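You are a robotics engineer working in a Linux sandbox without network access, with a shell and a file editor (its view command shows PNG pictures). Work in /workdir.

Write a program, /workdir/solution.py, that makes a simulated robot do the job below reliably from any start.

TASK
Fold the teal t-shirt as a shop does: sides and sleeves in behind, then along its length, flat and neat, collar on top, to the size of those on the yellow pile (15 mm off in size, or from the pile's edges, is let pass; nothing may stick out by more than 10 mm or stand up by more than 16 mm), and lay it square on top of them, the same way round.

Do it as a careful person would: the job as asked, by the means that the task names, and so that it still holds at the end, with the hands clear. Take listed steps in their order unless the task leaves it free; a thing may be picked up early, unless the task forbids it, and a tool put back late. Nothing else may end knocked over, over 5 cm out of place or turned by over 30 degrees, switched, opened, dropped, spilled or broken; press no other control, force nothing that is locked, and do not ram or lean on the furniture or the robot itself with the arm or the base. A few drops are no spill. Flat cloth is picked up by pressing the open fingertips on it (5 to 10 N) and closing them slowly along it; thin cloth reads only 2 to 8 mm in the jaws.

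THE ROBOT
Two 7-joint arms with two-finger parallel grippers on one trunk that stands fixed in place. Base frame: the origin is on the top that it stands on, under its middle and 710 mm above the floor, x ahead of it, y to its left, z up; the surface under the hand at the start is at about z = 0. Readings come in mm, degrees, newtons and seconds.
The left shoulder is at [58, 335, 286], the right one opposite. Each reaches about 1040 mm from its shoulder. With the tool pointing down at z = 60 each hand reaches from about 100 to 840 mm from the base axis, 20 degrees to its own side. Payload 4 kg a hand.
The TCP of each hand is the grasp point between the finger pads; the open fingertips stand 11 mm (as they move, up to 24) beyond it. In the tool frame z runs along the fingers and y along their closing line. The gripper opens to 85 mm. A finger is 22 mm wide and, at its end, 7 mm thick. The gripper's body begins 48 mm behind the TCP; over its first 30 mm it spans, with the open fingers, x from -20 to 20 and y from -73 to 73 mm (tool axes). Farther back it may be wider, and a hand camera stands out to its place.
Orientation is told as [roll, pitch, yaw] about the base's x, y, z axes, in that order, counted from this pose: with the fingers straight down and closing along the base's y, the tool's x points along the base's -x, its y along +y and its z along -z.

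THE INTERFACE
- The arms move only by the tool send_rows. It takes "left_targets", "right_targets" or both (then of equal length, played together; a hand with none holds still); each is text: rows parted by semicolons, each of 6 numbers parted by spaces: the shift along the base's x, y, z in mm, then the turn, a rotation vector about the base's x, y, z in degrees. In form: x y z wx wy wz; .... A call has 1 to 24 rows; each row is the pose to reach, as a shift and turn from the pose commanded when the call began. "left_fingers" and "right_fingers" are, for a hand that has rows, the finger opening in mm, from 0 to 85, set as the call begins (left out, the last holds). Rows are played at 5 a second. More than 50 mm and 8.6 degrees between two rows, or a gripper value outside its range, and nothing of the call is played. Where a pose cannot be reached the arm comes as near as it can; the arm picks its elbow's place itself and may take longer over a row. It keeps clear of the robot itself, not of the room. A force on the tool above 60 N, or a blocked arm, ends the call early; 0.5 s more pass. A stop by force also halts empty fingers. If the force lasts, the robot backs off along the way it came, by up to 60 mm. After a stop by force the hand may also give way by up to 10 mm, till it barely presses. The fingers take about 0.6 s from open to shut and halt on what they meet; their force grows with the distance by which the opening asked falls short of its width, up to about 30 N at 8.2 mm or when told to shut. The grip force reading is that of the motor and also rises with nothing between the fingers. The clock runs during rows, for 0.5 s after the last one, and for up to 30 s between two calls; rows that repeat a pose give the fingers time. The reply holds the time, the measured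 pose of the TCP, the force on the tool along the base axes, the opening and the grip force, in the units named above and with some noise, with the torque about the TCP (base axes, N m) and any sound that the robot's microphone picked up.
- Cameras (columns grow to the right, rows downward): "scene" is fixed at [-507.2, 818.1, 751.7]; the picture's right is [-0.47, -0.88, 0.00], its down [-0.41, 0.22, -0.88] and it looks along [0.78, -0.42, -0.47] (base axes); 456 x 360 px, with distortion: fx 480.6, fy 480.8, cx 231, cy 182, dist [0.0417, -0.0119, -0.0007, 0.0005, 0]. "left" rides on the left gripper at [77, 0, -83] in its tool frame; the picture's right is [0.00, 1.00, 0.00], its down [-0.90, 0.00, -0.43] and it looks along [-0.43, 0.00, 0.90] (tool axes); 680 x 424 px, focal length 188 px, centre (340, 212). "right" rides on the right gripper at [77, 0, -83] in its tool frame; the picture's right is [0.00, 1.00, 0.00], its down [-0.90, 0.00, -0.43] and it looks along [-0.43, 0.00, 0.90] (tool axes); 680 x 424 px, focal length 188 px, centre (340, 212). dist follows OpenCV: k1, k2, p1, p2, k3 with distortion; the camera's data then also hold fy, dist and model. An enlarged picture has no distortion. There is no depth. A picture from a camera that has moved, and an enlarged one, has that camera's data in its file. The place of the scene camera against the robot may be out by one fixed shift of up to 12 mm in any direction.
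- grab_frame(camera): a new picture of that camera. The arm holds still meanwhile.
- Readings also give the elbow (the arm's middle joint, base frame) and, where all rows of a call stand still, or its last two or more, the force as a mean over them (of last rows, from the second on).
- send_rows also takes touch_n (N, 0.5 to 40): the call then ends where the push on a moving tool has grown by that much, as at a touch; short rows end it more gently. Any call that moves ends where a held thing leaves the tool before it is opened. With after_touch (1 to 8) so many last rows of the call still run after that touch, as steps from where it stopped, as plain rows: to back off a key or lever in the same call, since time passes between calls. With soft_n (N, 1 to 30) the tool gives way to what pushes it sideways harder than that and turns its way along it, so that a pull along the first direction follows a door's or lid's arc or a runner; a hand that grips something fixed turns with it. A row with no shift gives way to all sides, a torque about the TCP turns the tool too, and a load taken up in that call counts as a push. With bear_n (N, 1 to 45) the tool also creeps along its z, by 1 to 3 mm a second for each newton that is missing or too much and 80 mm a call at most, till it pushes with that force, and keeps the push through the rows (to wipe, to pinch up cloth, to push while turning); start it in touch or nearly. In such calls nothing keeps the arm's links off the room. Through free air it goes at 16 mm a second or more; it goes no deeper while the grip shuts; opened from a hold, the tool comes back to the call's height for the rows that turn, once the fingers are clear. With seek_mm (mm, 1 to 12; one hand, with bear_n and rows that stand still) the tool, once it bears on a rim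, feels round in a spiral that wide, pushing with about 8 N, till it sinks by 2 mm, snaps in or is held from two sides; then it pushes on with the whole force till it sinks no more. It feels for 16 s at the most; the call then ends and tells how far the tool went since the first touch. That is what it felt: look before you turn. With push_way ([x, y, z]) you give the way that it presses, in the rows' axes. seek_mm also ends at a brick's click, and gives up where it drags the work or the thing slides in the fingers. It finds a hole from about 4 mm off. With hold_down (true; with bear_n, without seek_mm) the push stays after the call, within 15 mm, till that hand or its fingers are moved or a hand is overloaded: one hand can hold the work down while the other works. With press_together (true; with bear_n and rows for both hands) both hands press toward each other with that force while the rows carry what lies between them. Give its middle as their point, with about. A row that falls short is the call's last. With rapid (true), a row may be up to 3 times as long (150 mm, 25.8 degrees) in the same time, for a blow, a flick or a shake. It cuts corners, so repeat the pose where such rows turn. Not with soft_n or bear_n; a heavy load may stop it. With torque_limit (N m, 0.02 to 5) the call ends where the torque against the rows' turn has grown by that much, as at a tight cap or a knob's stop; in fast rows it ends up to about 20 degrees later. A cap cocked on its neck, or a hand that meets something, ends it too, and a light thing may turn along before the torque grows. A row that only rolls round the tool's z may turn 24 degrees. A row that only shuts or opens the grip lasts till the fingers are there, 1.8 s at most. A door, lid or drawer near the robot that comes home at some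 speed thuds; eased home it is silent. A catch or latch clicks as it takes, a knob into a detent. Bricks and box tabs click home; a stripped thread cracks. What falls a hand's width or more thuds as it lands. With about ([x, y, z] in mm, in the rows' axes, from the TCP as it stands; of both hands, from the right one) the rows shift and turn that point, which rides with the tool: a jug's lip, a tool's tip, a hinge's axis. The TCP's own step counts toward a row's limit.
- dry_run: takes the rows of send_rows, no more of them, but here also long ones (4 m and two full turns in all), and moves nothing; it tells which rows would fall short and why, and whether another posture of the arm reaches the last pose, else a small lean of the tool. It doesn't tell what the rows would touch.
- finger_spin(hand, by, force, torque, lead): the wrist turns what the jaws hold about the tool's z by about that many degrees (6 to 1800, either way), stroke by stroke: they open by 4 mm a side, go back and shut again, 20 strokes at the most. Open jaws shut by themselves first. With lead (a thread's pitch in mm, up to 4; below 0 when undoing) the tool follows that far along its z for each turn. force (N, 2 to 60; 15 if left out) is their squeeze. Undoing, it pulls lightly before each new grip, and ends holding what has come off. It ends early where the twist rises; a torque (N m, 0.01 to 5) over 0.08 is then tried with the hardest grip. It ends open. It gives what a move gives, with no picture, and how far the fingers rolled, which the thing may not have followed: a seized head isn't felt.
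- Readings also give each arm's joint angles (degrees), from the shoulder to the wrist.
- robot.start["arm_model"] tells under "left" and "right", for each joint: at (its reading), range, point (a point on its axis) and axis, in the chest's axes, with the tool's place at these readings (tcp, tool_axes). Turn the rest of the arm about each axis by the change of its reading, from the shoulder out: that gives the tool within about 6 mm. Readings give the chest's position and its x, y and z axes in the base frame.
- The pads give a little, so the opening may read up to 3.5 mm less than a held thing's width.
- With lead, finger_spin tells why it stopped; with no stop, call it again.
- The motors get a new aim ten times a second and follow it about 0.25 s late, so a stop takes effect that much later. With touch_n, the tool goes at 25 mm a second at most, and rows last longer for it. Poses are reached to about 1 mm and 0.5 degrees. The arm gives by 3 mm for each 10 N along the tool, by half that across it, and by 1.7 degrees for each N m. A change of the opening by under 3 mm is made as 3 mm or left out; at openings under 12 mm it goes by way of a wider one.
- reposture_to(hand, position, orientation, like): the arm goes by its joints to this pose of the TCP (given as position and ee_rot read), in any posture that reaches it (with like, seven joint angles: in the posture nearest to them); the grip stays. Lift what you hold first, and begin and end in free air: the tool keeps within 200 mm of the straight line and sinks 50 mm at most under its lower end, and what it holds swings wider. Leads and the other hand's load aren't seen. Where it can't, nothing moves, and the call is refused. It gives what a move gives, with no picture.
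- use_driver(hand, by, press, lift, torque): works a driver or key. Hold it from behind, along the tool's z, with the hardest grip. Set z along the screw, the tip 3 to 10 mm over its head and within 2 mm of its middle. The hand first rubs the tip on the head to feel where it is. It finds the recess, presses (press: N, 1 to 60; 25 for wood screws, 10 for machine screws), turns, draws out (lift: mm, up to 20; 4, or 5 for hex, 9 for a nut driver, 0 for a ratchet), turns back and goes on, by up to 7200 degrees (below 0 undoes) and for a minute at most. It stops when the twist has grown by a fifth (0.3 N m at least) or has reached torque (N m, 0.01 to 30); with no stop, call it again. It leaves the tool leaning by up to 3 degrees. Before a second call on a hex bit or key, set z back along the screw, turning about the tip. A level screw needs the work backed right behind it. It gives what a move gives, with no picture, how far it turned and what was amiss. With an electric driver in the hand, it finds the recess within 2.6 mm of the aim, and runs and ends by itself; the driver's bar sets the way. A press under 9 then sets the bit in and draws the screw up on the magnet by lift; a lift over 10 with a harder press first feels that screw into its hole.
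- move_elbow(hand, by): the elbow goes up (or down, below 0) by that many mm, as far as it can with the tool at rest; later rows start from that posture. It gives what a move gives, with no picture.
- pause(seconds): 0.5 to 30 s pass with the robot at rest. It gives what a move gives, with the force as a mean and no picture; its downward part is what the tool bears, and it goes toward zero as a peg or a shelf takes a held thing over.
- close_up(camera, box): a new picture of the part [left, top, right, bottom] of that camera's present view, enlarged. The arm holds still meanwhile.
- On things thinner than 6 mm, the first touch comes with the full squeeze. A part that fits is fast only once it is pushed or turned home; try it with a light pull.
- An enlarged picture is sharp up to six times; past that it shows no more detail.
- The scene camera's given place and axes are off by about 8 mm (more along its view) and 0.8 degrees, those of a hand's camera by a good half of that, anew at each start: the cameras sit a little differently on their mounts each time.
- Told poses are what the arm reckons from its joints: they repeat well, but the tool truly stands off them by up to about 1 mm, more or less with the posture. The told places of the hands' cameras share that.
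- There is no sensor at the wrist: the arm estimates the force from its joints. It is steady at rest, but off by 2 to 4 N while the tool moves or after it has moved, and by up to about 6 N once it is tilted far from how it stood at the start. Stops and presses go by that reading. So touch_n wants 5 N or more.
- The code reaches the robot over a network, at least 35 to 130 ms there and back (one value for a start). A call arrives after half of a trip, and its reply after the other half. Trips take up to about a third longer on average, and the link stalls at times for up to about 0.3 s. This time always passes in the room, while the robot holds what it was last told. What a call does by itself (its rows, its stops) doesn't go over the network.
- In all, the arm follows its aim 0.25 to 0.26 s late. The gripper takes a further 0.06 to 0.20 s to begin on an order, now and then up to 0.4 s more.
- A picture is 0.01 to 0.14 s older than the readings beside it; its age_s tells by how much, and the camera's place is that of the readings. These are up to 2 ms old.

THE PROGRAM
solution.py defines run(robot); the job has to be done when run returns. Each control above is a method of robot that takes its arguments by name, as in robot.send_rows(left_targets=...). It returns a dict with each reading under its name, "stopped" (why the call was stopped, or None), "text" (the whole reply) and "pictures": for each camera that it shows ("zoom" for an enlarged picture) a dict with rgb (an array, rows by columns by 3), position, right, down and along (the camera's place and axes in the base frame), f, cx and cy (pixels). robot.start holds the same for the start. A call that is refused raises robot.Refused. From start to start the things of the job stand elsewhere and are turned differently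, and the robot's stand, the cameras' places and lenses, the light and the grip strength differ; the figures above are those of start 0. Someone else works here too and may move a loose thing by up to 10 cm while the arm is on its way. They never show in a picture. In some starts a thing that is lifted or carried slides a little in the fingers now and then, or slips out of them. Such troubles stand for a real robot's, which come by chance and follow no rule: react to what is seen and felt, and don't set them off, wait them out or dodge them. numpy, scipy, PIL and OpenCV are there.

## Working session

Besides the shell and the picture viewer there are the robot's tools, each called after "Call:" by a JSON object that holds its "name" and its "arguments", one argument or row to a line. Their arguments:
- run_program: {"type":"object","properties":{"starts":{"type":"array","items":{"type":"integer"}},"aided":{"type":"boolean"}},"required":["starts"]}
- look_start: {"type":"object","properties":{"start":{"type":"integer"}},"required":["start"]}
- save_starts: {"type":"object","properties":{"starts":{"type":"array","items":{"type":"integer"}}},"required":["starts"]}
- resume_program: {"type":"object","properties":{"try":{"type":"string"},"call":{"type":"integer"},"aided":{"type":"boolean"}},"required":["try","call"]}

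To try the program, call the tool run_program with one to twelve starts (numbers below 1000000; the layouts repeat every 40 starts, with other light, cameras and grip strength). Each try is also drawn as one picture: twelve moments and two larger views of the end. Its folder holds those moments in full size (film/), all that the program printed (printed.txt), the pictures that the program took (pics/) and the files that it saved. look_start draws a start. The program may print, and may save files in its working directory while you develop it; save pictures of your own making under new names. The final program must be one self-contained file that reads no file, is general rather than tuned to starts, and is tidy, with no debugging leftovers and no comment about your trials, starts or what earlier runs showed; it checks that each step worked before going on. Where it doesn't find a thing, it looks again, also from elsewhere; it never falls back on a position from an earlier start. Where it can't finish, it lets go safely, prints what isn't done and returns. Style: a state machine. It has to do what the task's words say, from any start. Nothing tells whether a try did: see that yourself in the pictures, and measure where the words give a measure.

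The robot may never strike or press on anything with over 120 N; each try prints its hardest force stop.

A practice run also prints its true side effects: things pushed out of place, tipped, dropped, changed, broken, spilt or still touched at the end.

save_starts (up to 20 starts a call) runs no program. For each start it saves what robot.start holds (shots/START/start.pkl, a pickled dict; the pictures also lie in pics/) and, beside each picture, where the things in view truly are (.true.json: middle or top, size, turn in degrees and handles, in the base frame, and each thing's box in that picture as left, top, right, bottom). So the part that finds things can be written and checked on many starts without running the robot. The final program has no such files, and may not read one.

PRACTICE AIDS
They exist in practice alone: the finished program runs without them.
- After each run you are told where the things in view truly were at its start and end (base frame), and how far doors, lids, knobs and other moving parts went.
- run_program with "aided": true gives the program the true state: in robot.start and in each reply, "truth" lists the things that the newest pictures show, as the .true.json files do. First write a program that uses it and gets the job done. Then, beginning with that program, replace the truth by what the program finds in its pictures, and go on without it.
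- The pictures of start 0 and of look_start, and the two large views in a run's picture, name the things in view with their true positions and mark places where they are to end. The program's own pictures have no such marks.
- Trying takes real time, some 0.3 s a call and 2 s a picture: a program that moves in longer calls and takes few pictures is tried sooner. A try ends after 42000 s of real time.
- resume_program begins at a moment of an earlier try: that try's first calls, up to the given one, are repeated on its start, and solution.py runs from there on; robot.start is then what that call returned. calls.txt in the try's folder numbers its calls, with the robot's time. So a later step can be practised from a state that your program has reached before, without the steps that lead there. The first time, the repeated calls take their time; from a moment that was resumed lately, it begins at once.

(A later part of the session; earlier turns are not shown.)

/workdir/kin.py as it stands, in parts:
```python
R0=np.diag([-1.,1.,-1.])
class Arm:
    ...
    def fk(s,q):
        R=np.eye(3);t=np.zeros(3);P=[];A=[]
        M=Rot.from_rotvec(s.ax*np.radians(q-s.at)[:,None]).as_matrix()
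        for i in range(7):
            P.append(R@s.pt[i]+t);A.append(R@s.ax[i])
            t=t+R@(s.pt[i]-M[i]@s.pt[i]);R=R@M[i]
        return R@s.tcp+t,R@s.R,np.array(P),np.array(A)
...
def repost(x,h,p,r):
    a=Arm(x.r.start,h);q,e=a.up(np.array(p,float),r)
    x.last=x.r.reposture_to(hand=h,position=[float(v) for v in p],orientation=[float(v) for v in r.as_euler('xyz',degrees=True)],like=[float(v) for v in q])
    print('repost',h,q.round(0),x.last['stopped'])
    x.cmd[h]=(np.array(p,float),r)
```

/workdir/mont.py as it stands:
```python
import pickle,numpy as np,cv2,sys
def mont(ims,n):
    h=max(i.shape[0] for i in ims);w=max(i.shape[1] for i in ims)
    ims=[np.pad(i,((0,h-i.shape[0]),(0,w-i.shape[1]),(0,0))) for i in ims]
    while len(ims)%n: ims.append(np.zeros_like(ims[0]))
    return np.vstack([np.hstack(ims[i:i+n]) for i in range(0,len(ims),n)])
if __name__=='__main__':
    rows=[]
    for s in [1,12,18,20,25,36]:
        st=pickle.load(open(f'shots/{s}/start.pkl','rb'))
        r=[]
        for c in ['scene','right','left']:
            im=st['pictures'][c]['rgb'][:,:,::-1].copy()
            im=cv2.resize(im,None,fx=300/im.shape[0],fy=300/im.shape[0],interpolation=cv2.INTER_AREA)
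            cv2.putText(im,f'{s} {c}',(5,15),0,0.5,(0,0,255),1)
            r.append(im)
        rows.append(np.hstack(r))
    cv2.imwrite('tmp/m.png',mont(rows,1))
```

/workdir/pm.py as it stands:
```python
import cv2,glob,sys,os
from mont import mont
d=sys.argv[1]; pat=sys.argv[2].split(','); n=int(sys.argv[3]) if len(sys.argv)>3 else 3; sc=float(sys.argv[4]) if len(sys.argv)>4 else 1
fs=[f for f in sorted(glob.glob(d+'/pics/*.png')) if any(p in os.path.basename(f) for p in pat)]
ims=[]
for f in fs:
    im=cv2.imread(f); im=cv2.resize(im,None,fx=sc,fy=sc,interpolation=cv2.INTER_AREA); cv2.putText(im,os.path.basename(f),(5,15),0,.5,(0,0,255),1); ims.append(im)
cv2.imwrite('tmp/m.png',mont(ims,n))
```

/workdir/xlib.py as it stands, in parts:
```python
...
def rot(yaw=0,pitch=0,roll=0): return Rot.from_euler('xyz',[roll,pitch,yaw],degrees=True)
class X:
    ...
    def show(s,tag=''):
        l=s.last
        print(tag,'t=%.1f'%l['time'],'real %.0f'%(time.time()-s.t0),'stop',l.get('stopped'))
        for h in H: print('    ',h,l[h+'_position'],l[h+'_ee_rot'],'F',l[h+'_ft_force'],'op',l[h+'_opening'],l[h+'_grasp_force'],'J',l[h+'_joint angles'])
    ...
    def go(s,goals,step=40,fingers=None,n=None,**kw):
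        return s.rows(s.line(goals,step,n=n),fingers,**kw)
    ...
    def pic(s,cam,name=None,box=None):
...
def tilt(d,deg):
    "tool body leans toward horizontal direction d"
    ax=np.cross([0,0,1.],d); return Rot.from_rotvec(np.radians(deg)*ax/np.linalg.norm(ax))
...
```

View /workdir/tmp/m.png

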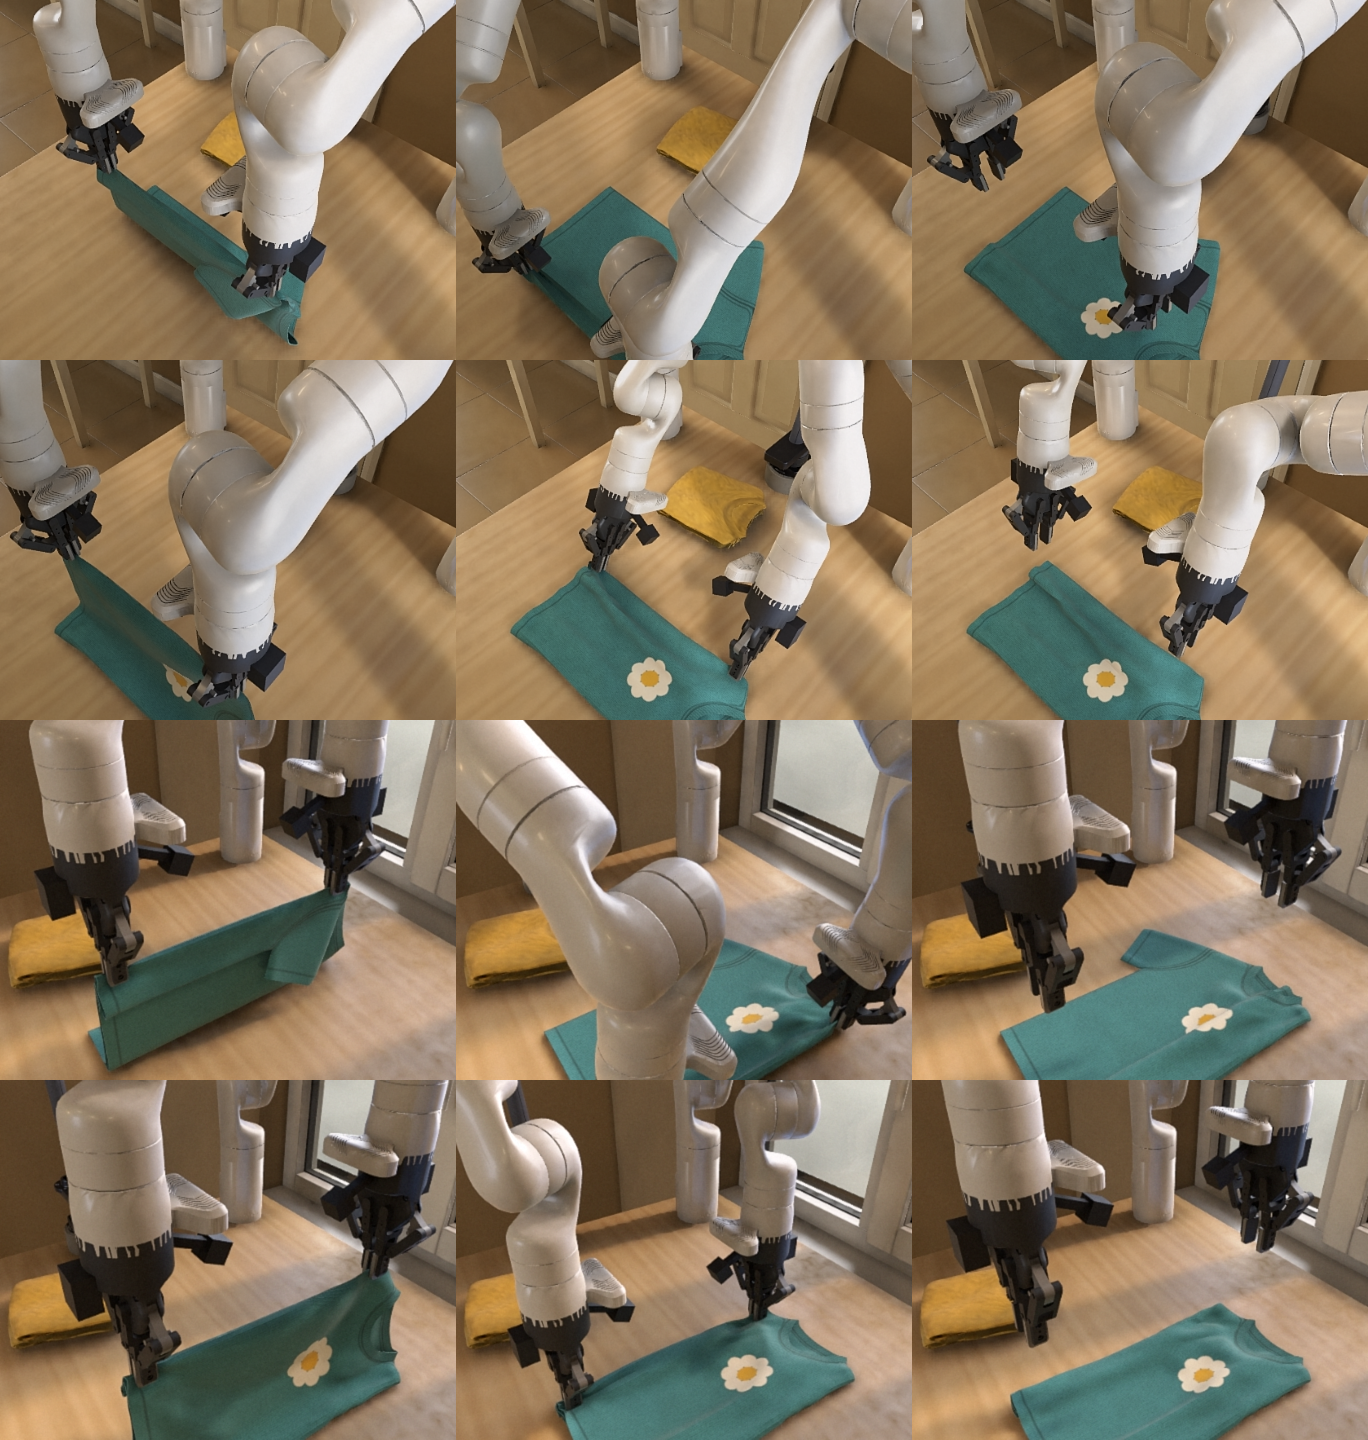

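```bash
cd /workdir; python3 - <<'E'
import cv2,glob,os
from mont import mont
ims=[]
for s in (25,32):
    fs=sorted(glob.glob(f'runs/006_start{s}/pics/*left.png')+glob.glob(f'runs/006_start{s}/pics/*right.png'))[2:]
    for i in (2,3,4,7,8,9):
        im=cv2.imread(fs[i])[:330,60:620].copy(); cv2.putText(im,str(s)+os.path.basename(fs[i]),(5,15),0,.5,(0,0,255),1); ims.append(im)
cv2.imwrite('tmp/m.png',mont(ims,3))
E
grep truth runs/006_start32/printed.txt | uniq | sed 's/.*own_corners//' ;grep truth runs/006_start25/printed.txt | uniq | sed 's/.*own_corners//'
```

```text
': [[381.0, -147.0, 2.0], [485.0, -145.0, 114.0], [495.0, 160.0, 33.0], [301.0, 160.0, 3.0]], 'lies_open': 0.43, 'neck': [468.0, 234.0, 79.0]}
': [[381.0, -147.0, 2.0], [486.0, -145.0, 114.0], [494.0, 160.0, 33.0], [301.0, 160.0, 3.0]], 'lies_open': 0.42, 'neck': [469.0, 234.0, 79.0]}
': [[381.0, -147.0, 2.0], [485.0, -145.0, 114.0], [489.0, 160.0, 33.0], [301.0, 160.0, 3.0]], 'lies_open': 0.42, 'neck': [469.0, 234.0, 79.0]}
': [[381.0, -147.0, 2.0], [568.0, -144.0, 1.0], [501.0, 154.0, 1.0], [301.0, 160.0, 2.0]], 'lies_open': 0.76, 'neck': [532.0, 236.0, 2.0]}
': [[381.0, -147.0, 2.0], [567.0, -144.0, 2.0], [501.0, 153.0, 1.0], [301.0, 160.0, 2.0]], 'lies_open': 0.78, 'neck': [532.0, 236.0, 2.0]}
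': [[538.0, -144.0, 137.0], [562.0, -143.0, 2.0], [499.0, 150.0, 1.0], [522.0, 165.0, 55.0]], 'lies_open': 0.27, 'neck': [561.0, 237.0, 66.0]}
': [[537.0, -144.0, 137.0], [562.0, -143.0, 2.0], [499.0, 150.0, 1.0], [525.0, 165.0, 54.0]], 'lies_open': 0.26, 'neck': [561.0, 237.0, 66.0]}
': [[538.0, -144.0, 137.0], [562.0, -143.0, 2.0], [499.0, 150.0, 1.0], [532.0, 165.0, 54.0]], 'lies_open': 0.26, 'neck': [561.0, 237.0, 66.0]}
': [[424.0, -144.0, 1.0], [562.0, -143.0, 1.0], [499.0, 149.0, 1.0], [504.0, 161.0, 6.0]], 'lies_open': 0.6, 'neck': [515.0, 237.0, 2.0]}
': [[430.0, -144.0, 2.0], [562.0, -143.0, 2.0], [498.0, 148.0, 1.0], [505.0, 160.0, 6.0]], 'lies_open': 0.61, 'neck': [516.0, 236.0, 2.0]}
': [[387.0, -145.0, 2.0], [495.0, -142.0, 111.0], [492.0, 164.0, 32.0], [299.0, 159.0, 3.0]], 'lies_open': 0.42, 'neck': [471.0, 239.0, 77.0]}
': [[387.0, -145.0, 2.0], [495.0, -142.0, 111.0], [490.0, 164.0, 31.0], [299.0, 159.0, 3.0]], 'lies_open': 0.42, 'neck': [471.0, 239.0, 77.0]}
': [[387.0, -145.0, 2.0], [495.0, -142.0, 111.0], [491.0, 164.0, 31.0], [299.0, 159.0, 3.0]], 'lies_open': 0.42, 'neck': [471.0, 239.0, 77.0]}
': [[391.0, -145.0, 2.0], [590.0, -137.0, 1.0], [499.0, 159.0, 1.0], [303.0, 160.0, 3.0]], 'lies_open': 0.78, 'neck': [532.0, 242.0, 2.0]}
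': [[391.0, -145.0, 2.0], [586.0, -136.0, 2.0], [498.0, 158.0, 1.0], [302.0, 160.0, 3.0]], 'lies_open': 0.81, 'neck': [531.0, 241.0, 2.0]}
': [[548.0, -139.0, 137.0], [585.0, -132.0, 2.0], [495.0, 159.0, 1.0], [520.0, 172.0, 53.0]], 'lies_open': 0.31, 'neck': [568.0, 247.0, 65.0]}
': [[548.0, -139.0, 137.0], [585.0, -132.0, 2.0], [495.0, 159.0, 1.0], [521.0, 171.0, 53.0]], 'lies_open': 0.31, 'neck': [568.0, 247.0, 65.0]}
': [[548.0, -139.0, 138.0], [585.0, -132.0, 2.0], [495.0, 159.0, 1.0], [519.0, 171.0, 53.0]], 'lies_open': 0.31, 'neck': [568.0, 247.0, 65.0]}
': [[462.0, -142.0, 1.0], [585.0, -132.0, 2.0], [495.0, 158.0, 1.0], [512.0, 165.0, 9.0]], 'lies_open': 0.6, 'neck': [530.0, 245.0, 2.0]}
': [[467.0, -139.0, 2.0], [585.0, -132.0, 2.0], [495.0, 158.0, 1.0], [512.0, 165.0, 9.0]], 'lies_open': 0.6, 'neck': [531.0, 246.0, 2.0]}
```

View /workdir/tmp/m.png

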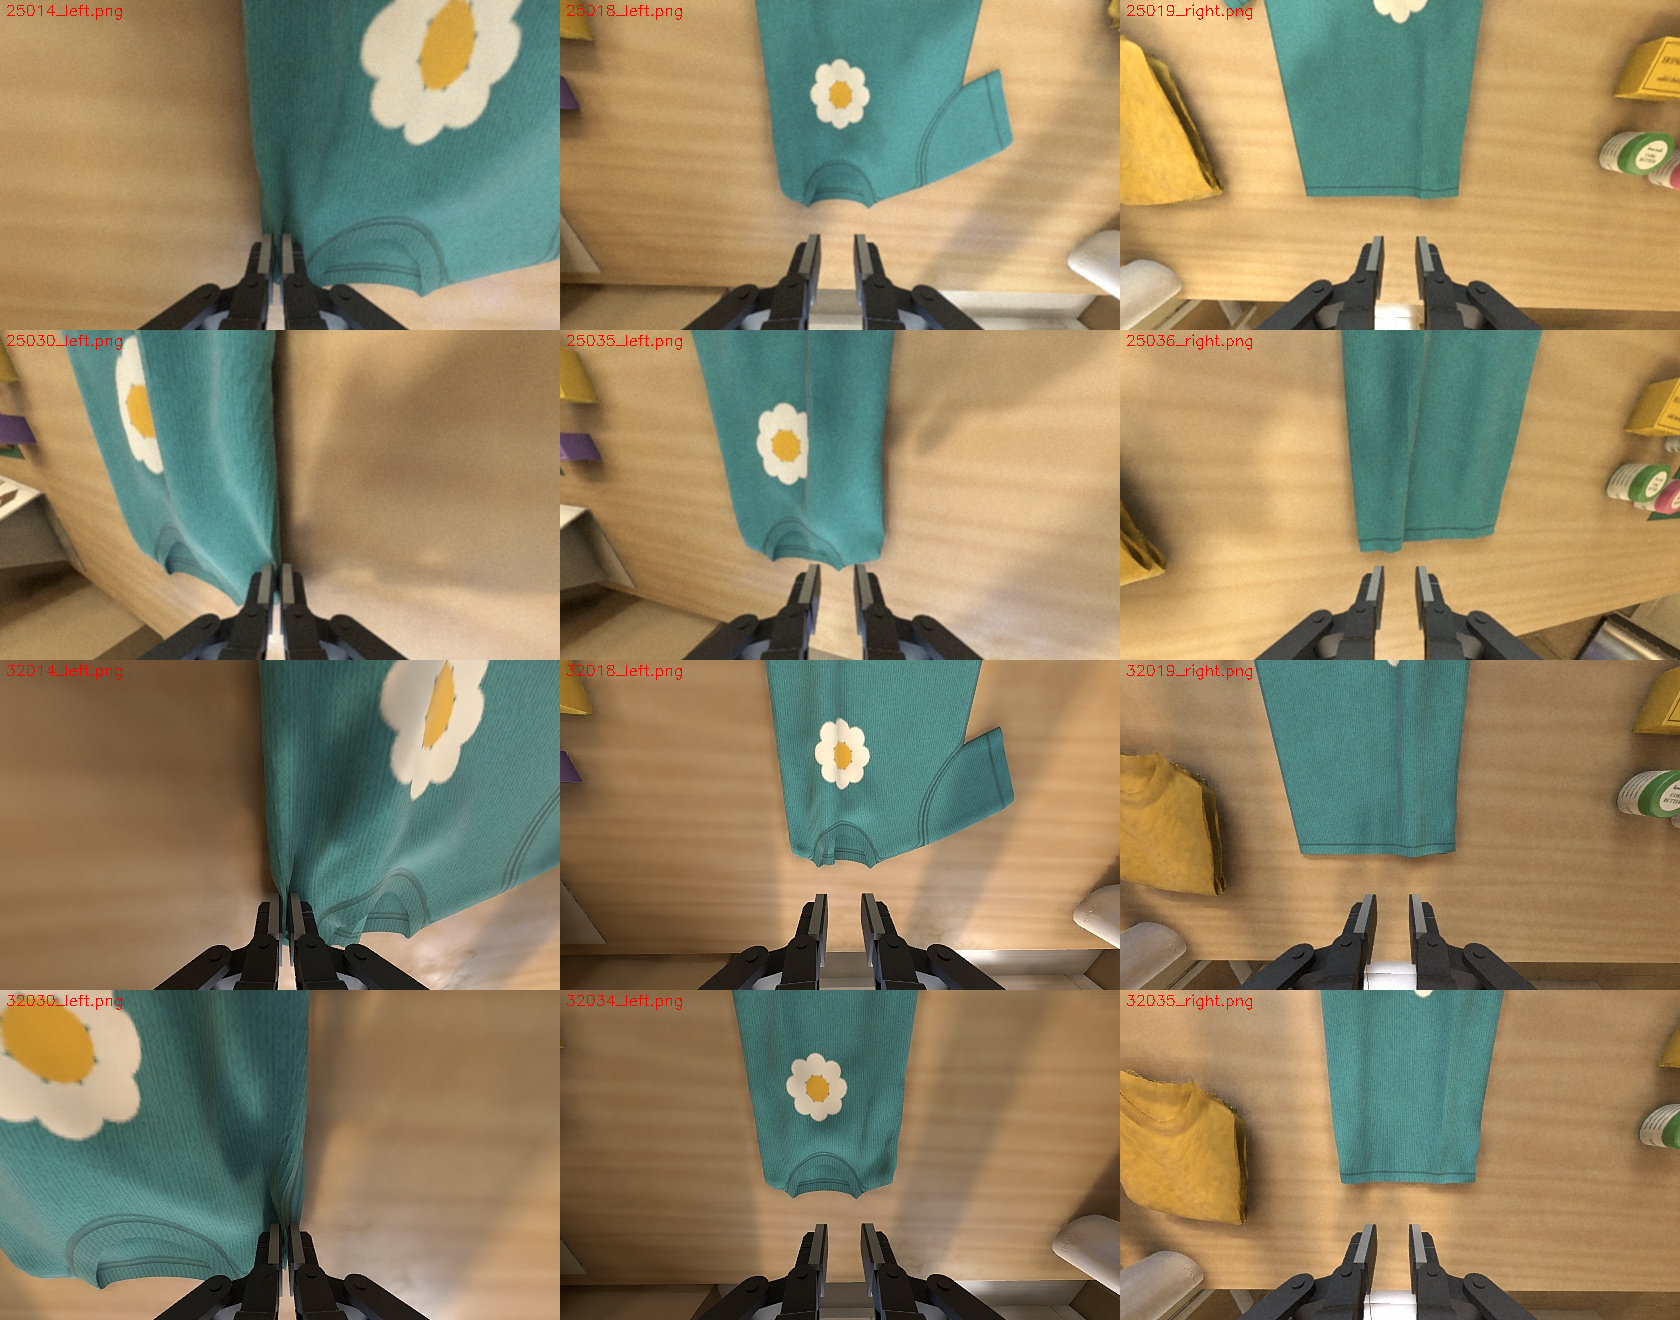

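```bash
cd /workdir; cat >> kin.py <<'E'
def dry(x,pts):
    a={}
    for h in pts[0]:
        p0,r0=x.cmd[h]
        a[h+'_targets']='; '.join(' '.join('%.2f'%v for v in np.r_[np.array(g[h][0])-p0,(g[h][1]*r0.inv()).as_rotvec(degrees=True)]) for g in pts)
    t=time.time();r=x.r.dry_run(**a);print('DRY %.1fs'%(time.time()-t),{k:v for k,v in r.items()});return r
E
cat > e3.py <<'E'
def run(robot):
    import os;print(os.getcwd(),os.listdir('.'))
    x=X(robot)
    repost(x,'left',[400,150,200],rot(180));repost(x,'right',[400,-150,200],rot(180));x.show()
    x.go({'left':([400,150,200],rot(270)),'right':([400,-150,200],rot(90))});x.show()
    Y=np.array([0,1.,0])
    for t in (0,10,20):
        dry(x,[{'left':([400,d,200],tilt(Y,t)*rot(270)),'right':([400,-d,200],tilt(-Y,t)*rot(90))} for d in range(110,30,-5)])
    x.go({'left':([400,80,200],rot(270)),'right':([400,-80,200],rot(90))});x.show();x.pic('scene');x.pic('left');x.pic('right')
    print(x.last['text'])
    x.go({'left':([400,150,200],rot(180)),'right':([400,-150,200],rot(180))});x.show()
    x.go({'left':([400,150,200],rot(90)),'right':([400,-150,200],rot(270))});x.show()
    dry(x,[{'left':([400,d,200],rot(90)),'right':([400,-d,200],rot(270))} for d in range(150,50,-5)])
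    x.go({'right':([400,-350,200],rot(180))})
    dry(x,[{'left':([400-d,330,100],rot(90))} for d in range(0,300,20)])
    dry(x,[{'left':([400+d,200,100],rot(90))} for d in range(200,500,20)])
    dry(x,[{'left':([400-d,0,100],rot(90))} for d in range(150,400,20)])
    for p in ([440,500,80],[340,500,80],[260,500,80],[220,520,80],[260,500,80],[340,500,80],[440,500,80]):
        x.go({'left':(p,rot(180))});print(x.last['left_joint angles'],x.last['left_elbow'],x.last['time'])
    x.go({'left':([440,400,300],rot(180))})
    x.last=robot.move_elbow(hand='left',by=-60);x.show('elbow')
    for p in ([440,500,80],[340,500,80],[260,500,80],[220,520,80],[260,500,80],[340,500,80],[440,500,80]):
        x.go({'left':(p,rot(180))});print(x.last['left_joint angles'],x.last['left_elbow'],x.last['time'])
E
cat xlib.py kin.py e3.py > solution.py
```

```text
(no output)
```

Call:
{"name": "run_program", "arguments": {
  "starts": [10]
}}

```text
start 10: the program ran to its end; ended at 61 s after 33 calls; force stops 0; side effects: none; picture: runs/007_start10/film.png
truly, at the start (base frame, mm): teal t-shirt middle [384.0, -20.0, 2.0], its own corners (two of the hem, then the upper outer ends) [[180.0, 132.0, 2.0], [178.0, -169.0, 3.0], [484.0, -251.0, 3.0], [486.0, 210.0, 3.0]], the middle of its top edge [564.0, -21.0, 2.0], 100% lying open; yellow shampoo bar box middle [330.0, -343.0, 15.0], turned -93.0 degrees; folded yellow t-shirt middle [273.0, 399.0, 30.0], turned -85.0 degrees; window handle middle [799.0, 106.0, 367.0], turned to 0.0 degrees (shut 0.0, open 90.0); folded yellow t-shirt middle [267.0, 405.0, 10.0], turned -88.0 degrees; purple scalp oil box middle [410.0, -410.0, 17.0], turned -88.0 degrees; green curl butter jar middle [240.0, -350.0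, 21.0], turned -97.0 degrees; silver edge balm tin middle [310.0, -435.0, 14.0], turned -81.0 degrees
truly, at the end (base frame, mm): teal t-shirt middle [384.0, -20.0, 2.0], its own corners (two of the hem, then the upper outer ends) [[180.0, 132.0, 2.0], [178.0, -169.0, 3.0], [484.0, -251.0, 3.0], [486.0, 210.0, 3.0]], the middle of its top edge [564.0, -21.0, 2.0], 100% lying open; purple scalp oil box middle [410.0, -410.0, 17.0], turned -88.0 degrees; yellow shampoo bar box middle [330.0, -343.0, 15.0], turned -93.0 degrees; folded yellow t-shirt middle [273.0, 399.0, 30.0], turned -85.0 degrees; folded yellow t-shirt middle [267.0, 405.0, 10.0], turned -88.0 degrees; silver edge balm tin middle [310.0, -435.0, 14.0], turned -81.0 degrees; green curl butter jar middle [240.0, -350.0, 21.0], turned -97.0 degrees; pink hair mask jar middle [220.0, -435.0, 21.0], turned -86.0 degrees; brown carton left top flap middle [395.0, -590.0, 10.0], turned to 0.0 degrees (shut 90.0, open 0.0); brown carton left wall middle [310.0, -590.0, 10.0], turned to 2.0 degrees (shut 90.0, open 0.0); brown carton front top flap middle [399.0, -620.0, 4.0], turned to 0.0 degrees (shut 90.0, open 0.0); brown carton middle [310.0, -620.0, 4.0], turned -90.0 degrees; brown carton left bottom flap middle [225.0, -590.0, 10.0], turned to 0.0 degrees (shut 90.0, open 0.0); brown carton front bottom flap middle [221.0, -620.0, 4.0], turned to 0.0 degrees (shut 90.0, open 0.0); carton leaflet middle [609.0, -690.0, 133.0], turned -90.0 degrees
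truly, parts that move: window handle turns from 0 (shut) to 90 (open) degrees: 0 at the start, 0 to 0 on the way, 0 at the end; brown carton left top flap turns from 90 (shut) to 0 (open) degrees: 0 at the start, 0 to 0 on the way, 0 at the end; brown carton left wall turns from 90 (shut) to 0 (open) degrees: 2 at the start, 2 to 2 on the way, 2 at the end; brown carton front top flap turns from 90 (shut) to 0 (open) degrees: 0 at the start, 0 to 0 on the way, 0 at the end; brown carton left bottom flap turns from 90 (shut) to 0 (open) degrees: 0 at the start, 0 to 0 on the way, 0 at the end; brown carton front bottom flap turns from 90 (shut) to 0 (open) degrees: 0 at the start, 0 to 0 on the way, 0 at the end
ll short': 'row 8, 9, 10, 11, 12, 13, 14, 15 (row 8: joint 4 at its end (1 is at the shoulder); short by 4.0 mm and 0.0 degrees; no clear posture reaches the last pose from here)', 'pictures': {}}
DRY 0.7s {'stopped': None, 'text': 'left hand would fall short: row 10, 11, 12, 13, 14, 15 (row 10: joint 4 at its end (1 is at the shoulder); short by 6.0 mm and 0.0 degrees; no clear posture reaches the last pose from here; it does with the tool turned by [0.0, -30.0, 0.0] degrees about the base axes)', 'left hand would fall short': 'row 10, 11, 12, 13, 14, 15 (row 10: joint 4 at its end (1 is at the shoulder); short by 6.0 mm and 0.0 degrees; no clear posture reaches the last pose from here; it does with the tool turned by [0.0, -30.0, 0.0] degrees about the base axes)', 'pictures': {}}
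DRY 0.7s {'stopped': None, 'text': "left hand would fall short: row 10, 11, 12, 13 (row 10: the arm would meet the robot's body; short by 14.0 mm and 0.0 degrees; no clear posture reaches the last pose from here)", 'left hand would fall short': "row 10, 11, 12, 13 (row 10: the arm would meet the robot's body; short by 14.0 mm and 0.0 degrees; no clear posture reaches the last pose from here)", 'pictures': {}}
[-19.0, 32.5, 7.4, 110.6, -6.7, 37.3, 30.6] [272.9, 409.0, 639.9] 36.3
[-26.6, 25.1, 6.6, 126.7, -6.0, 28.5, 37.9] [217.8, 414.9, 666.0] 38.2
[-36.6, 20.0, 5.5, 138.3, -5.7, 21.8, 47.0] [173.2, 419.8, 681.1] 39.2
[-46.5, 19.0, 4.8, 140.4, -5.1, 20.7, 55.9] [150.9, 434.1, 683.0] 40.1
[-36.0, 20.1, 5.7, 138.0, -5.2, 22.1, 46.2] [175.0, 420.0, 681.1] 41.2
[-27.1, 25.1, 6.0, 126.9, -5.6, 28.3, 37.5] [217.1, 416.0, 667.1] 43.0
[-19.7, 32.7, 6.5, 110.2, -5.7, 37.6, 29.8] [272.9, 411.8, 640.1] 44.1
elbow t=50.3 real 101 stop None
     left [440.4, 400.5, 299.4] [0.0, 0.0, 179.9] F [-2.8, -1.1, 1.4] op 85.2 0.1 J [46.5, 32.8, 92.0, 96.4, -33.0, 85.7, 48.8]
     right [399.7, -350.0, 200.1] [-0.2, -0.1, -179.8] F [0.1, -0.8, -1.8] op 85.2 0.0 J [-1.9, 12.1, 2.3, 114.6, -0.9, 53.5, 4.8]
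[17.6, 49.5, 67.7, 111.8, -54.9, 59.4, 76.1] [371.9, 241.2, 554.0] 53.0
[15.8, 41.8, 70.0, 128.2, -54.8, 50.3, 90.5] [337.0, 261.9, 595.0] 54.4
[10.2, 36.0, 72.5, 139.3, -55.0, 43.3, 104.7] [310.0, 294.8, 622.2] 56.1
[0.9, 34.1, 72.2, 141.8, -54.9, 41.0, 115.0] [301.0, 335.9, 631.1] 57.0
[9.8, 35.6, 71.9, 139.6, -54.9, 42.7, 104.7] [308.0, 297.0, 624.9] 58.7
[16.0, 42.5, 70.6, 128.0, -54.8, 50.9, 90.5] [339.9, 260.0, 592.1] 59.7
[17.5, 49.8, 67.8, 111.6, -54.8, 59.7, 76.1] [372.8, 241.2, 552.9] 60.8
```

```bash
cd /workdir; cat runs/*7_start10/printed.txt | cut -c1-1200
```

```text
/workdir/runs/007_start10 ['.link', 'solution.py', 'printed.txt', 'pics']
repost left [ 28.  17.   0. 107.  -0.  56. -28.] None
repost right [ 28.  17.   0. 107.   0.  56. -28.] None
 t=19.0 real 34 stop None
     left [400.0, 150.2, 200.0] [-0.1, -0.1, 179.8] F [-2.6, 1.2, 2.0] op 85.2 0.0 J [27.1, 17.5, -0.8, 107.0, 0.3, 55.7, -27.8]
     right [399.5, -150.2, 200.0] [-0.3, 0.0, -179.7] F [0.9, -0.5, -0.7] op 85.2 0.1 J [25.4, 17.3, -2.6, 107.3, 0.6, 55.3, -28.0]
 t=21.9 real 40 stop None
     left [400.0, 150.5, 199.8] [-0.2, 0.1, -89.8] F [-0.7, 0.0, -0.1] op 85.2 0.0 J [40.9, 17.6, 17.1, 107.4, -6.2, 56.1, -111.3]
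     right [400.0, -150.4, 200.1] [-0.2, -0.1, 89.9] F [0.3, 1.2, -2.4] op 85.2 0.1 J [41.4, 17.3, 17.6, 107.9, -6.3, 55.5, -111.2]
DRY 0.6s {'stopped': None, 'text': 'every row is in reach', 'every row is in reach': '', 'pictures': {}}
DRY 0.2s {'stopped': None, 'text': 'every row is in reach', 'every row is in reach': '', 'pictures': {}}
DRY 0.3s {'stopped': None, 'text': 'every row is in reach', 'every row is in reach': '', 'pictures': {}}
 t=23.3 real 43 stop None
     left [399.7, 79.7, 199.8] [0.1, 0.1, -90.0] F [-0.4, 0.5, 1.6] op 85.2 0.0 J [47.5, 21.9, 15.3, 100.8, -6.5, 58.2, -119.8]
     right [399.7, -80.0, 199.8] [-0.2, -0.1, 90.0] F [0.7, -1.8, -2.0] op 85.2 0.1 J [47.7, 21.7, 15.7, 101.1, -6.8, 57.9, -119.5]
time: 23.3
left_position: [399.7, 79.7, 199.8]
left_ee_rot: [0.1, 0.1, -90.0]
left_ft_force: [-0.4, 0.5, 1.6]
left_moment: [-0.16, 0.09, 0.0]
left_opening: 85.2
left_grasp_force: 0.0
left_joint angles: [47.5, 21.9, 15.3, 100.8, -6.5, 58.2, -119.8]
left_elbow: [171.1, 217.0, 676.0]
right_position: [399.7, -80.0, 199.8]
right_ee_rot: [-0.2, -0.1, 90.0]
right_ft_force: [0.7, -1.8, -2.0]
right_moment: [0.32, 0.03, 0.11]
right_opening: 85.2
right_grasp_force: 0.1
right_joint angles: [47.7, 21.7, 15.7, 101.1, -6.8, 57.9, -119.5]
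right_elbow: [169.9, -216.9, 675.9]
left joints allow a turn about the tool's z of: [360.0, -110.0]
right joints allow a turn about the tool's z of: [110.0, -360.0]
chest position: [0.1, -0.0, 285.8]
chest axes: [[1.0, 0.0, 0.0], [0.0, 1.0, 0.0], [0.0, 0.0, 1.0]]
 t=26.5 real 52 stop None
     left [400.1, 150.4, 200.2] [0.0, 0.2, 179.8] F [-0.9, -2.2, 2.6] op 85.2 0.0 J [25.7, 17.3, -2.6, 107.2, 1.0, 55.4, -28.5]
     right [400.0, -150.1, 200.1] [0.0, 0.1, -179.9] F [-0.6, 0.0, -0.4] op 85.2 0.0 J [26.0, 17.4, -2.2, 107.1, 0.8, 55.5, -28.4]
 t=29.4 real 57 stop None
     left [399.8, 150.4, 200.4] [0.0, -0.1, 90.0] F [-1.0, -0.5, 1.3] op 85.2 0.0 J [11.2, 19.0, -21.5, 106.4, 8.4, 56.2, 53.7]
     right [399.5, -149.9, 200.3] [0.3, 0.0, -89.8] F [0.3, -1.5, 0.5] op 85.2 0.0 J [11.5, 18.7, -21.2, 106.8, 8.2, 55.7, 54.0]
DRY 0.8s {'stopped': None, 'text': 'every row is in reach', 'every row is in reach': '', 'pictures': {}}
DRY 0.7s {'stopped': None, 'text': 'left hand would fall short: row 8, 9, 10, 11, 12, 13, 14, 15 (row 8: joint 4 at its end (1 is at the shoulder); short by 4.0 mm and 0.0 degrees; no clear posture reaches the last pose from here)', 'left hand would fall short': 'row 8, 9, 10, 11, 12, 13, 14, 15 (row 8: joint 4 at its end (1 is at the shoulder); short by 4.0 mm and 0.0 degrees; no clear posture reaches the last pose from here)', 'pictures': {}}
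DRY 0.7s {'stopped': None, 'text': 'left hand would fall short: row 10, 11, 12, 13, 14, 15 (row 10: joint 4 at its end (1 is at the shoulder); short by 6.0 mm and 0.0 degrees; no clear posture reaches the last pose from here; it does with the tool turned by [0.0, -30.0, 0.0] degrees about the base axes)', 'left hand would fall short': 'row 10, 11, 12, 13, 14, 15 (row 10: joint 4 at its end (1 is at the shoulder); short by 6.0 mm and 0.0 degrees; no clear posture reaches the last pose from here; it does with the tool turned by [0.0, -30.0, 0.0] degrees about the base axes)', 'pictures': {}}
DRY 0.7s {'stopped': None, 'text': "left hand would fall short: row 10, 11, 12, 13 (row 10: the arm would meet the robot's body; short by 14.0 mm and 0.0 degrees; no clear posture reaches the last pose from here)", 'left hand would fall short': "row 10, 11, 12, 13 (row 10: the arm would meet the robot's body; short by 14.0 mm and 0.0 degrees; no clear posture reaches the last pose from here)", 'pictures': {}}
[-19.0, 32.5, 7.4, 110.6, -6.7, 37.3, 30.6] [272.9, 409.0, 639.9] 36.3
[-26.6, 25.1, 6.6, 126.7, -6.0, 28.5, 37.9] [217.8, 414.9, 666.0] 38.2
[-36.6, 20.0, 5.5, 138.3, -5.7, 21.8, 47.0] [173.2, 419.8, 681.1] 39.2
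[-46.5, 19.0, 4.8, 140.4, -5.1, 20.7, 55.9] [150.9, 434.1, 683.0] 40.1
[-36.0, 20.1, 5.7, 138.0, -5.2, 22.1, 46.2] [175.0, 420.0, 681.1] 41.2
[-27.1, 25.1, 6.0, 126.9, -5.6, 28.3, 37.5] [217.1, 416.0, 667.1] 43.0
[-19.7, 32.7, 6.5, 110.2, -5.7, 37.6, 29.8] [272.9, 411.8, 640.1] 44.1
elbow t=50.3 real 101 stop None
     left [440.4, 400.5, 299.4] [0.0, 0.0, 179.9] F [-2.8, -1.1, 1.4] op 85.2 0.1 J [46.5, 32.8, 92.0, 96.4, -33.0, 85.7, 48.8]
     right [399.7, -350.0, 200.1] [-0.2, -0.1, -179.8] F [0.1, -0.8, -1.8] op 85.2 0.0 J [-1.9, 12.1, 2.3, 114.6, -0.9, 53.5, 4.8]
[17.6, 49.5, 67.7, 111.8, -54.9, 59.4, 76.1] [371.9, 241.2, 554.0] 53.0
[15.8, 41.8, 70.0, 128.2, -54.8, 50.3, 90.5] [337.0, 261.9, 595.0] 54.4
[10.2, 36.0, 72.5, 139.3, -55.0, 43.3, 104.7] [310.0, 294.8, 622.2] 56.1
[0.9, 34.1, 72.2, 141.8, -54.9, 41.0, 115.0] [301.0, 335.9, 631.1] 57.0
[9.8, 35.6, 71.9, 139.6, -54.9, 42.7, 104.7] [308.0, 297.0, 624.9] 58.7
[16.0, 42.5, 70.6, 128.0, -54.8, 50.9, 90.5] [339.9, 260.0, 592.1] 59.7
[17.5, 49.8, 67.8, 111.6, -54.8, 59.7, 76.1] [372.8, 241.2, 552.9] 60.8
```

```bash
cd /workdir; python3 pm.py runs/007_start10 01 3; ls runs/007_start10/pics runs/007_start10/film; python3 - <<'E'
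import cv2,glob
from mont import mont
fs=sorted(glob.glob('runs/007_start10/pics/*.png'))[3:]+sorted(glob.glob('runs/007_start10/film/*.png'))[3:6]
cv2.imwrite('tmp/m.png',mont([cv2.imread(f) for f in fs],3))
E
```

```text
runs/007_start10/film:
00_0s.png
01_10s.png
02_19s.png
03_19s.png
04_23s.png
05_29s.png
06_36s.png
07_43s.png
08_50s.png
09_50s.png
10_56s.png
11_61s.png

runs/007_start10/pics:
000_left.json
000_left.png
000_right.json
000_right.png
000_scene.json
000_scene.png
010_scene.json
010_scene.png
011_left.json
011_left.png
012_right.json
012_right.png
```

View /workdir/tmp/m.png

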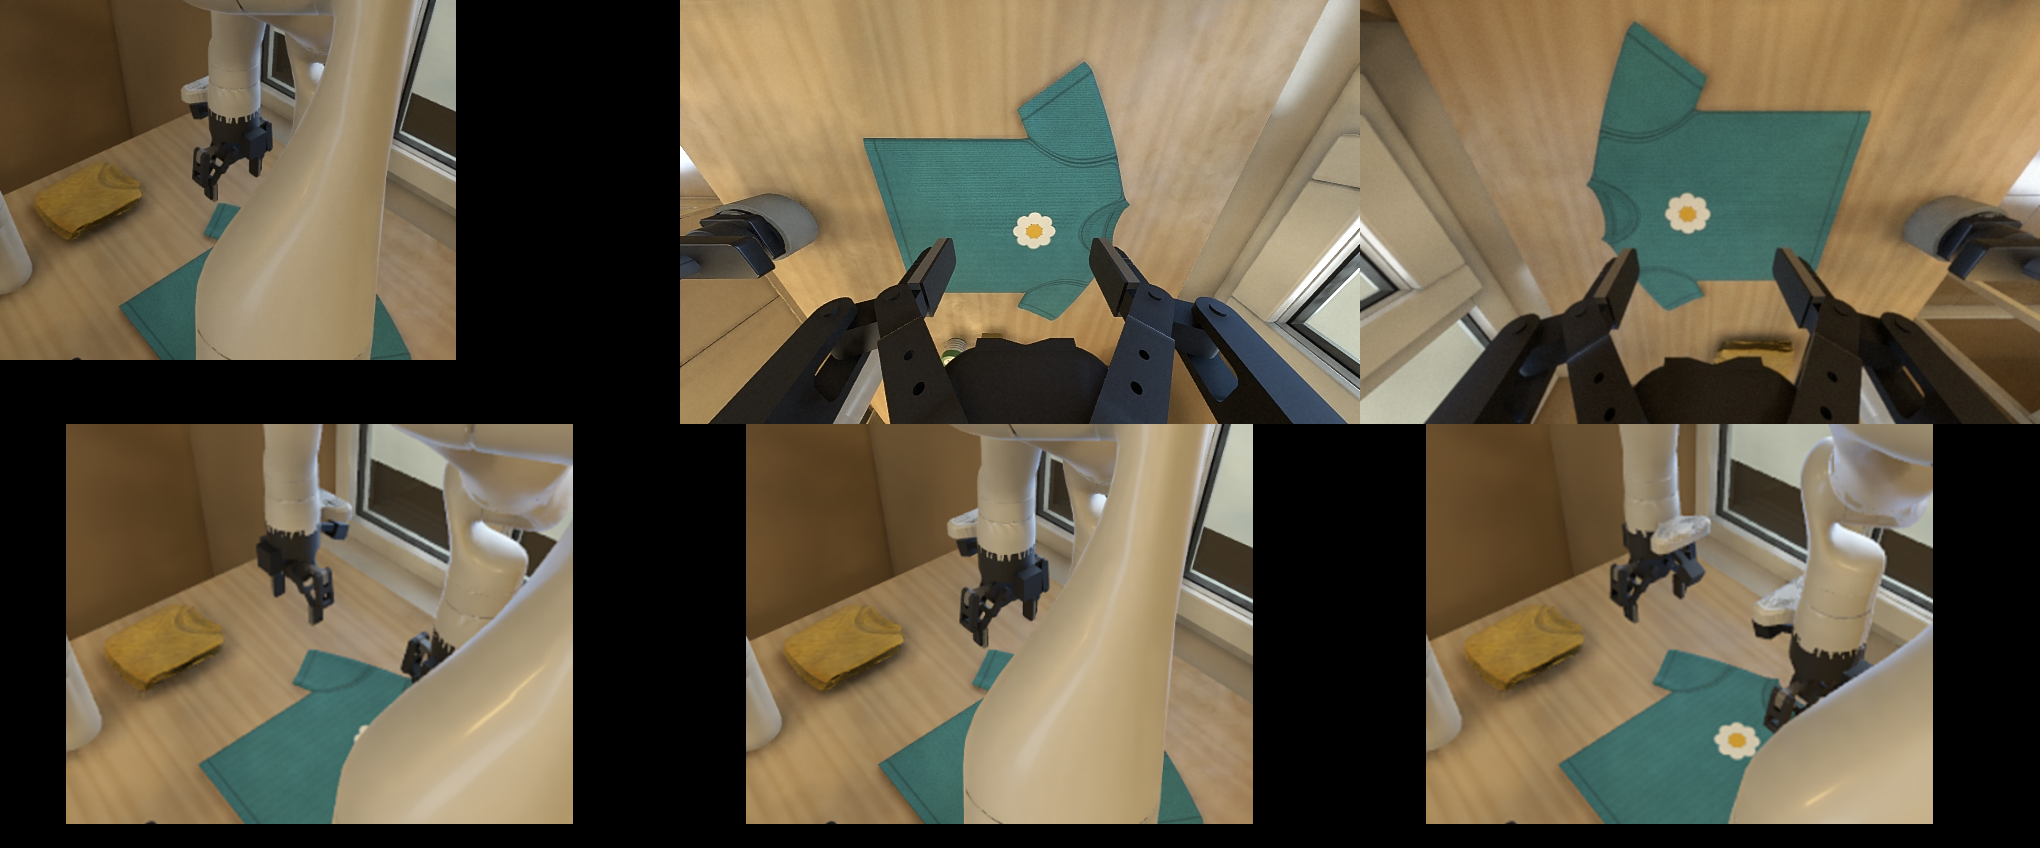

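```bash
cd /workdir; cat > t.py <<'E'
exec(open('xlib.py').read());exec(open('kin.py').read())
st=pickle.load(open('shots/10/start.pkl','rb'))
def follow(a,q,p,r,W=np.ones(7),n=20):
    q=np.array(q,float);t0,R0_,_,_=a.fk(q);r0=Rot.from_matrix(R0_@R0);w=(r*r0.inv()).as_rotvec()
    for k in list(range(1,n+1))+[n]*2:
        pp=t0+(np.array(p)-t0)*k/n;T=(Rot.from_rotvec(w*k/n)*r0).as_matrix()@R0
        t,R,P,A=a.fk(q)
        e=np.r_[(pp-t)/1000,Rot.from_matrix(T@R.T).as_rotvec()]
        J=np.vstack([np.cross(A,t-P).T/1000,A.T])*W
        q+=np.degrees(W*(J.T@np.linalg.solve(J@J.T+1e-6*np.eye(6),e)))
    return q
a=Arm(st,'left')
D=[([27.1,17.5,-0.8,107,0.3,55.7,-27.8],[400,150,200],rot(270),[40.9,17.6,17.1,107.4,-6.2,56.1,-111.3]),
([40.9,17.6,17.1,107.4,-6.2,56.1,-111.3],[400,80,200],rot(270),[47.5,21.9,15.3,100.8,-6.5,58.2,-119.8]),
([47.5,21.9,15.3,100.8,-6.5,58.2,-119.8],[400,150,200],rot(180),[25.7,17.3,-2.6,107.2,1.0,55.4,-28.5]),
([25.7,17.3,-2.6,107.2,1.0,55.4,-28.5],[400,150,200],rot(90),[11.2,19.0,-21.5,106.4,8.4,56.2,53.7]),
([11.2,19.0,-21.5,106.4,8.4,56.2,53.7],[440,500,80],rot(180),[-19.0,32.5,7.4,110.6,-6.7,37.3,30.6]),
([46.5,32.8,92.0,96.4,-33.0,85.7,48.8],[440,500,80],rot(180),[17.6,49.5,67.7,111.8,-54.9,59.4,76.1]),
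([17.6,49.5,67.7,111.8,-54.9,59.4,76.1],[220,520,80],rot(180),[0.9,34.1,72.2,141.8,-54.9,41.0,115.0]),
([-19.6,21.4,-41.7,87.0,14.4,77.1,156.7],[250,372,230],rot(0,20),[-57.8,11.8,-56.8,118.6,10.2,75.2,175.4]),
([18.6,36.9,-1.7,118.1,2.6,24.7,67.5],[490,199,198],rot(90),[13.4,25.4,-4.4,95.1,1.7,59.7,71.6]),
([11.4,32.9,-4.4,85.3,2.5,62.3,72.1],[423.7,201.7,27.2],rot(91.2,0,-29.7),[54.1,42.7,30.7,144.9,6.6,-28.4,47.2]),
]
for q,p,r,q1 in D: print(follow(a,q,p,r).round(1),q1)
E
python3 t.py
```

```text
[  41.3   17.5   17.4  107.6   -6.2   55.8 -111.1] [40.9, 17.6, 17.1, 107.4, -6.2, 56.1, -111.3]
[  47.4   21.8   15.3  100.8   -6.7   58.2 -119.6] [47.5, 21.9, 15.3, 100.8, -6.5, 58.2, -119.8]
[ 25.8  17.4  -2.4 107.1   0.9  55.5 -28.6] [25.7, 17.3, -2.6, 107.2, 1.0, 55.4, -28.5]
[ 11.4  18.9 -21.2 106.6   8.1  56.   53.9] [11.2, 19.0, -21.5, 106.4, 8.4, 56.2, 53.7]
[-19.7  32.5   6.5 110.5  -5.8  37.2  29.8] [-19.0, 32.5, 7.4, 110.6, -6.7, 37.3, 30.6]
[ 17.5  49.5  67.6 111.9 -54.9  59.2  76.1] [17.6, 49.5, 67.7, 111.8, -54.9, 59.4, 76.1]
[  1.   34.1  72.2 141.9 -54.8  40.8 114.9] [0.9, 34.1, 72.2, 141.8, -54.9, 41.0, 115.0]
[-42.9   8.7 -38.7 118.8   6.9  74.6 180.6] [-57.8, 11.8, -56.8, 118.6, 10.2, 75.2, 175.4]
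[14.8 25.2 -2.8 95.3  1.4 59.6 71.9] [13.4, 25.4, -4.4, 95.1, 1.7, 59.7, 71.6]
[ 53.9  42.7  30.6 144.9   6.8 -28.6  47.2] [54.1, 42.7, 30.7, 144.9, 6.6, -28.4, 47.2]
```

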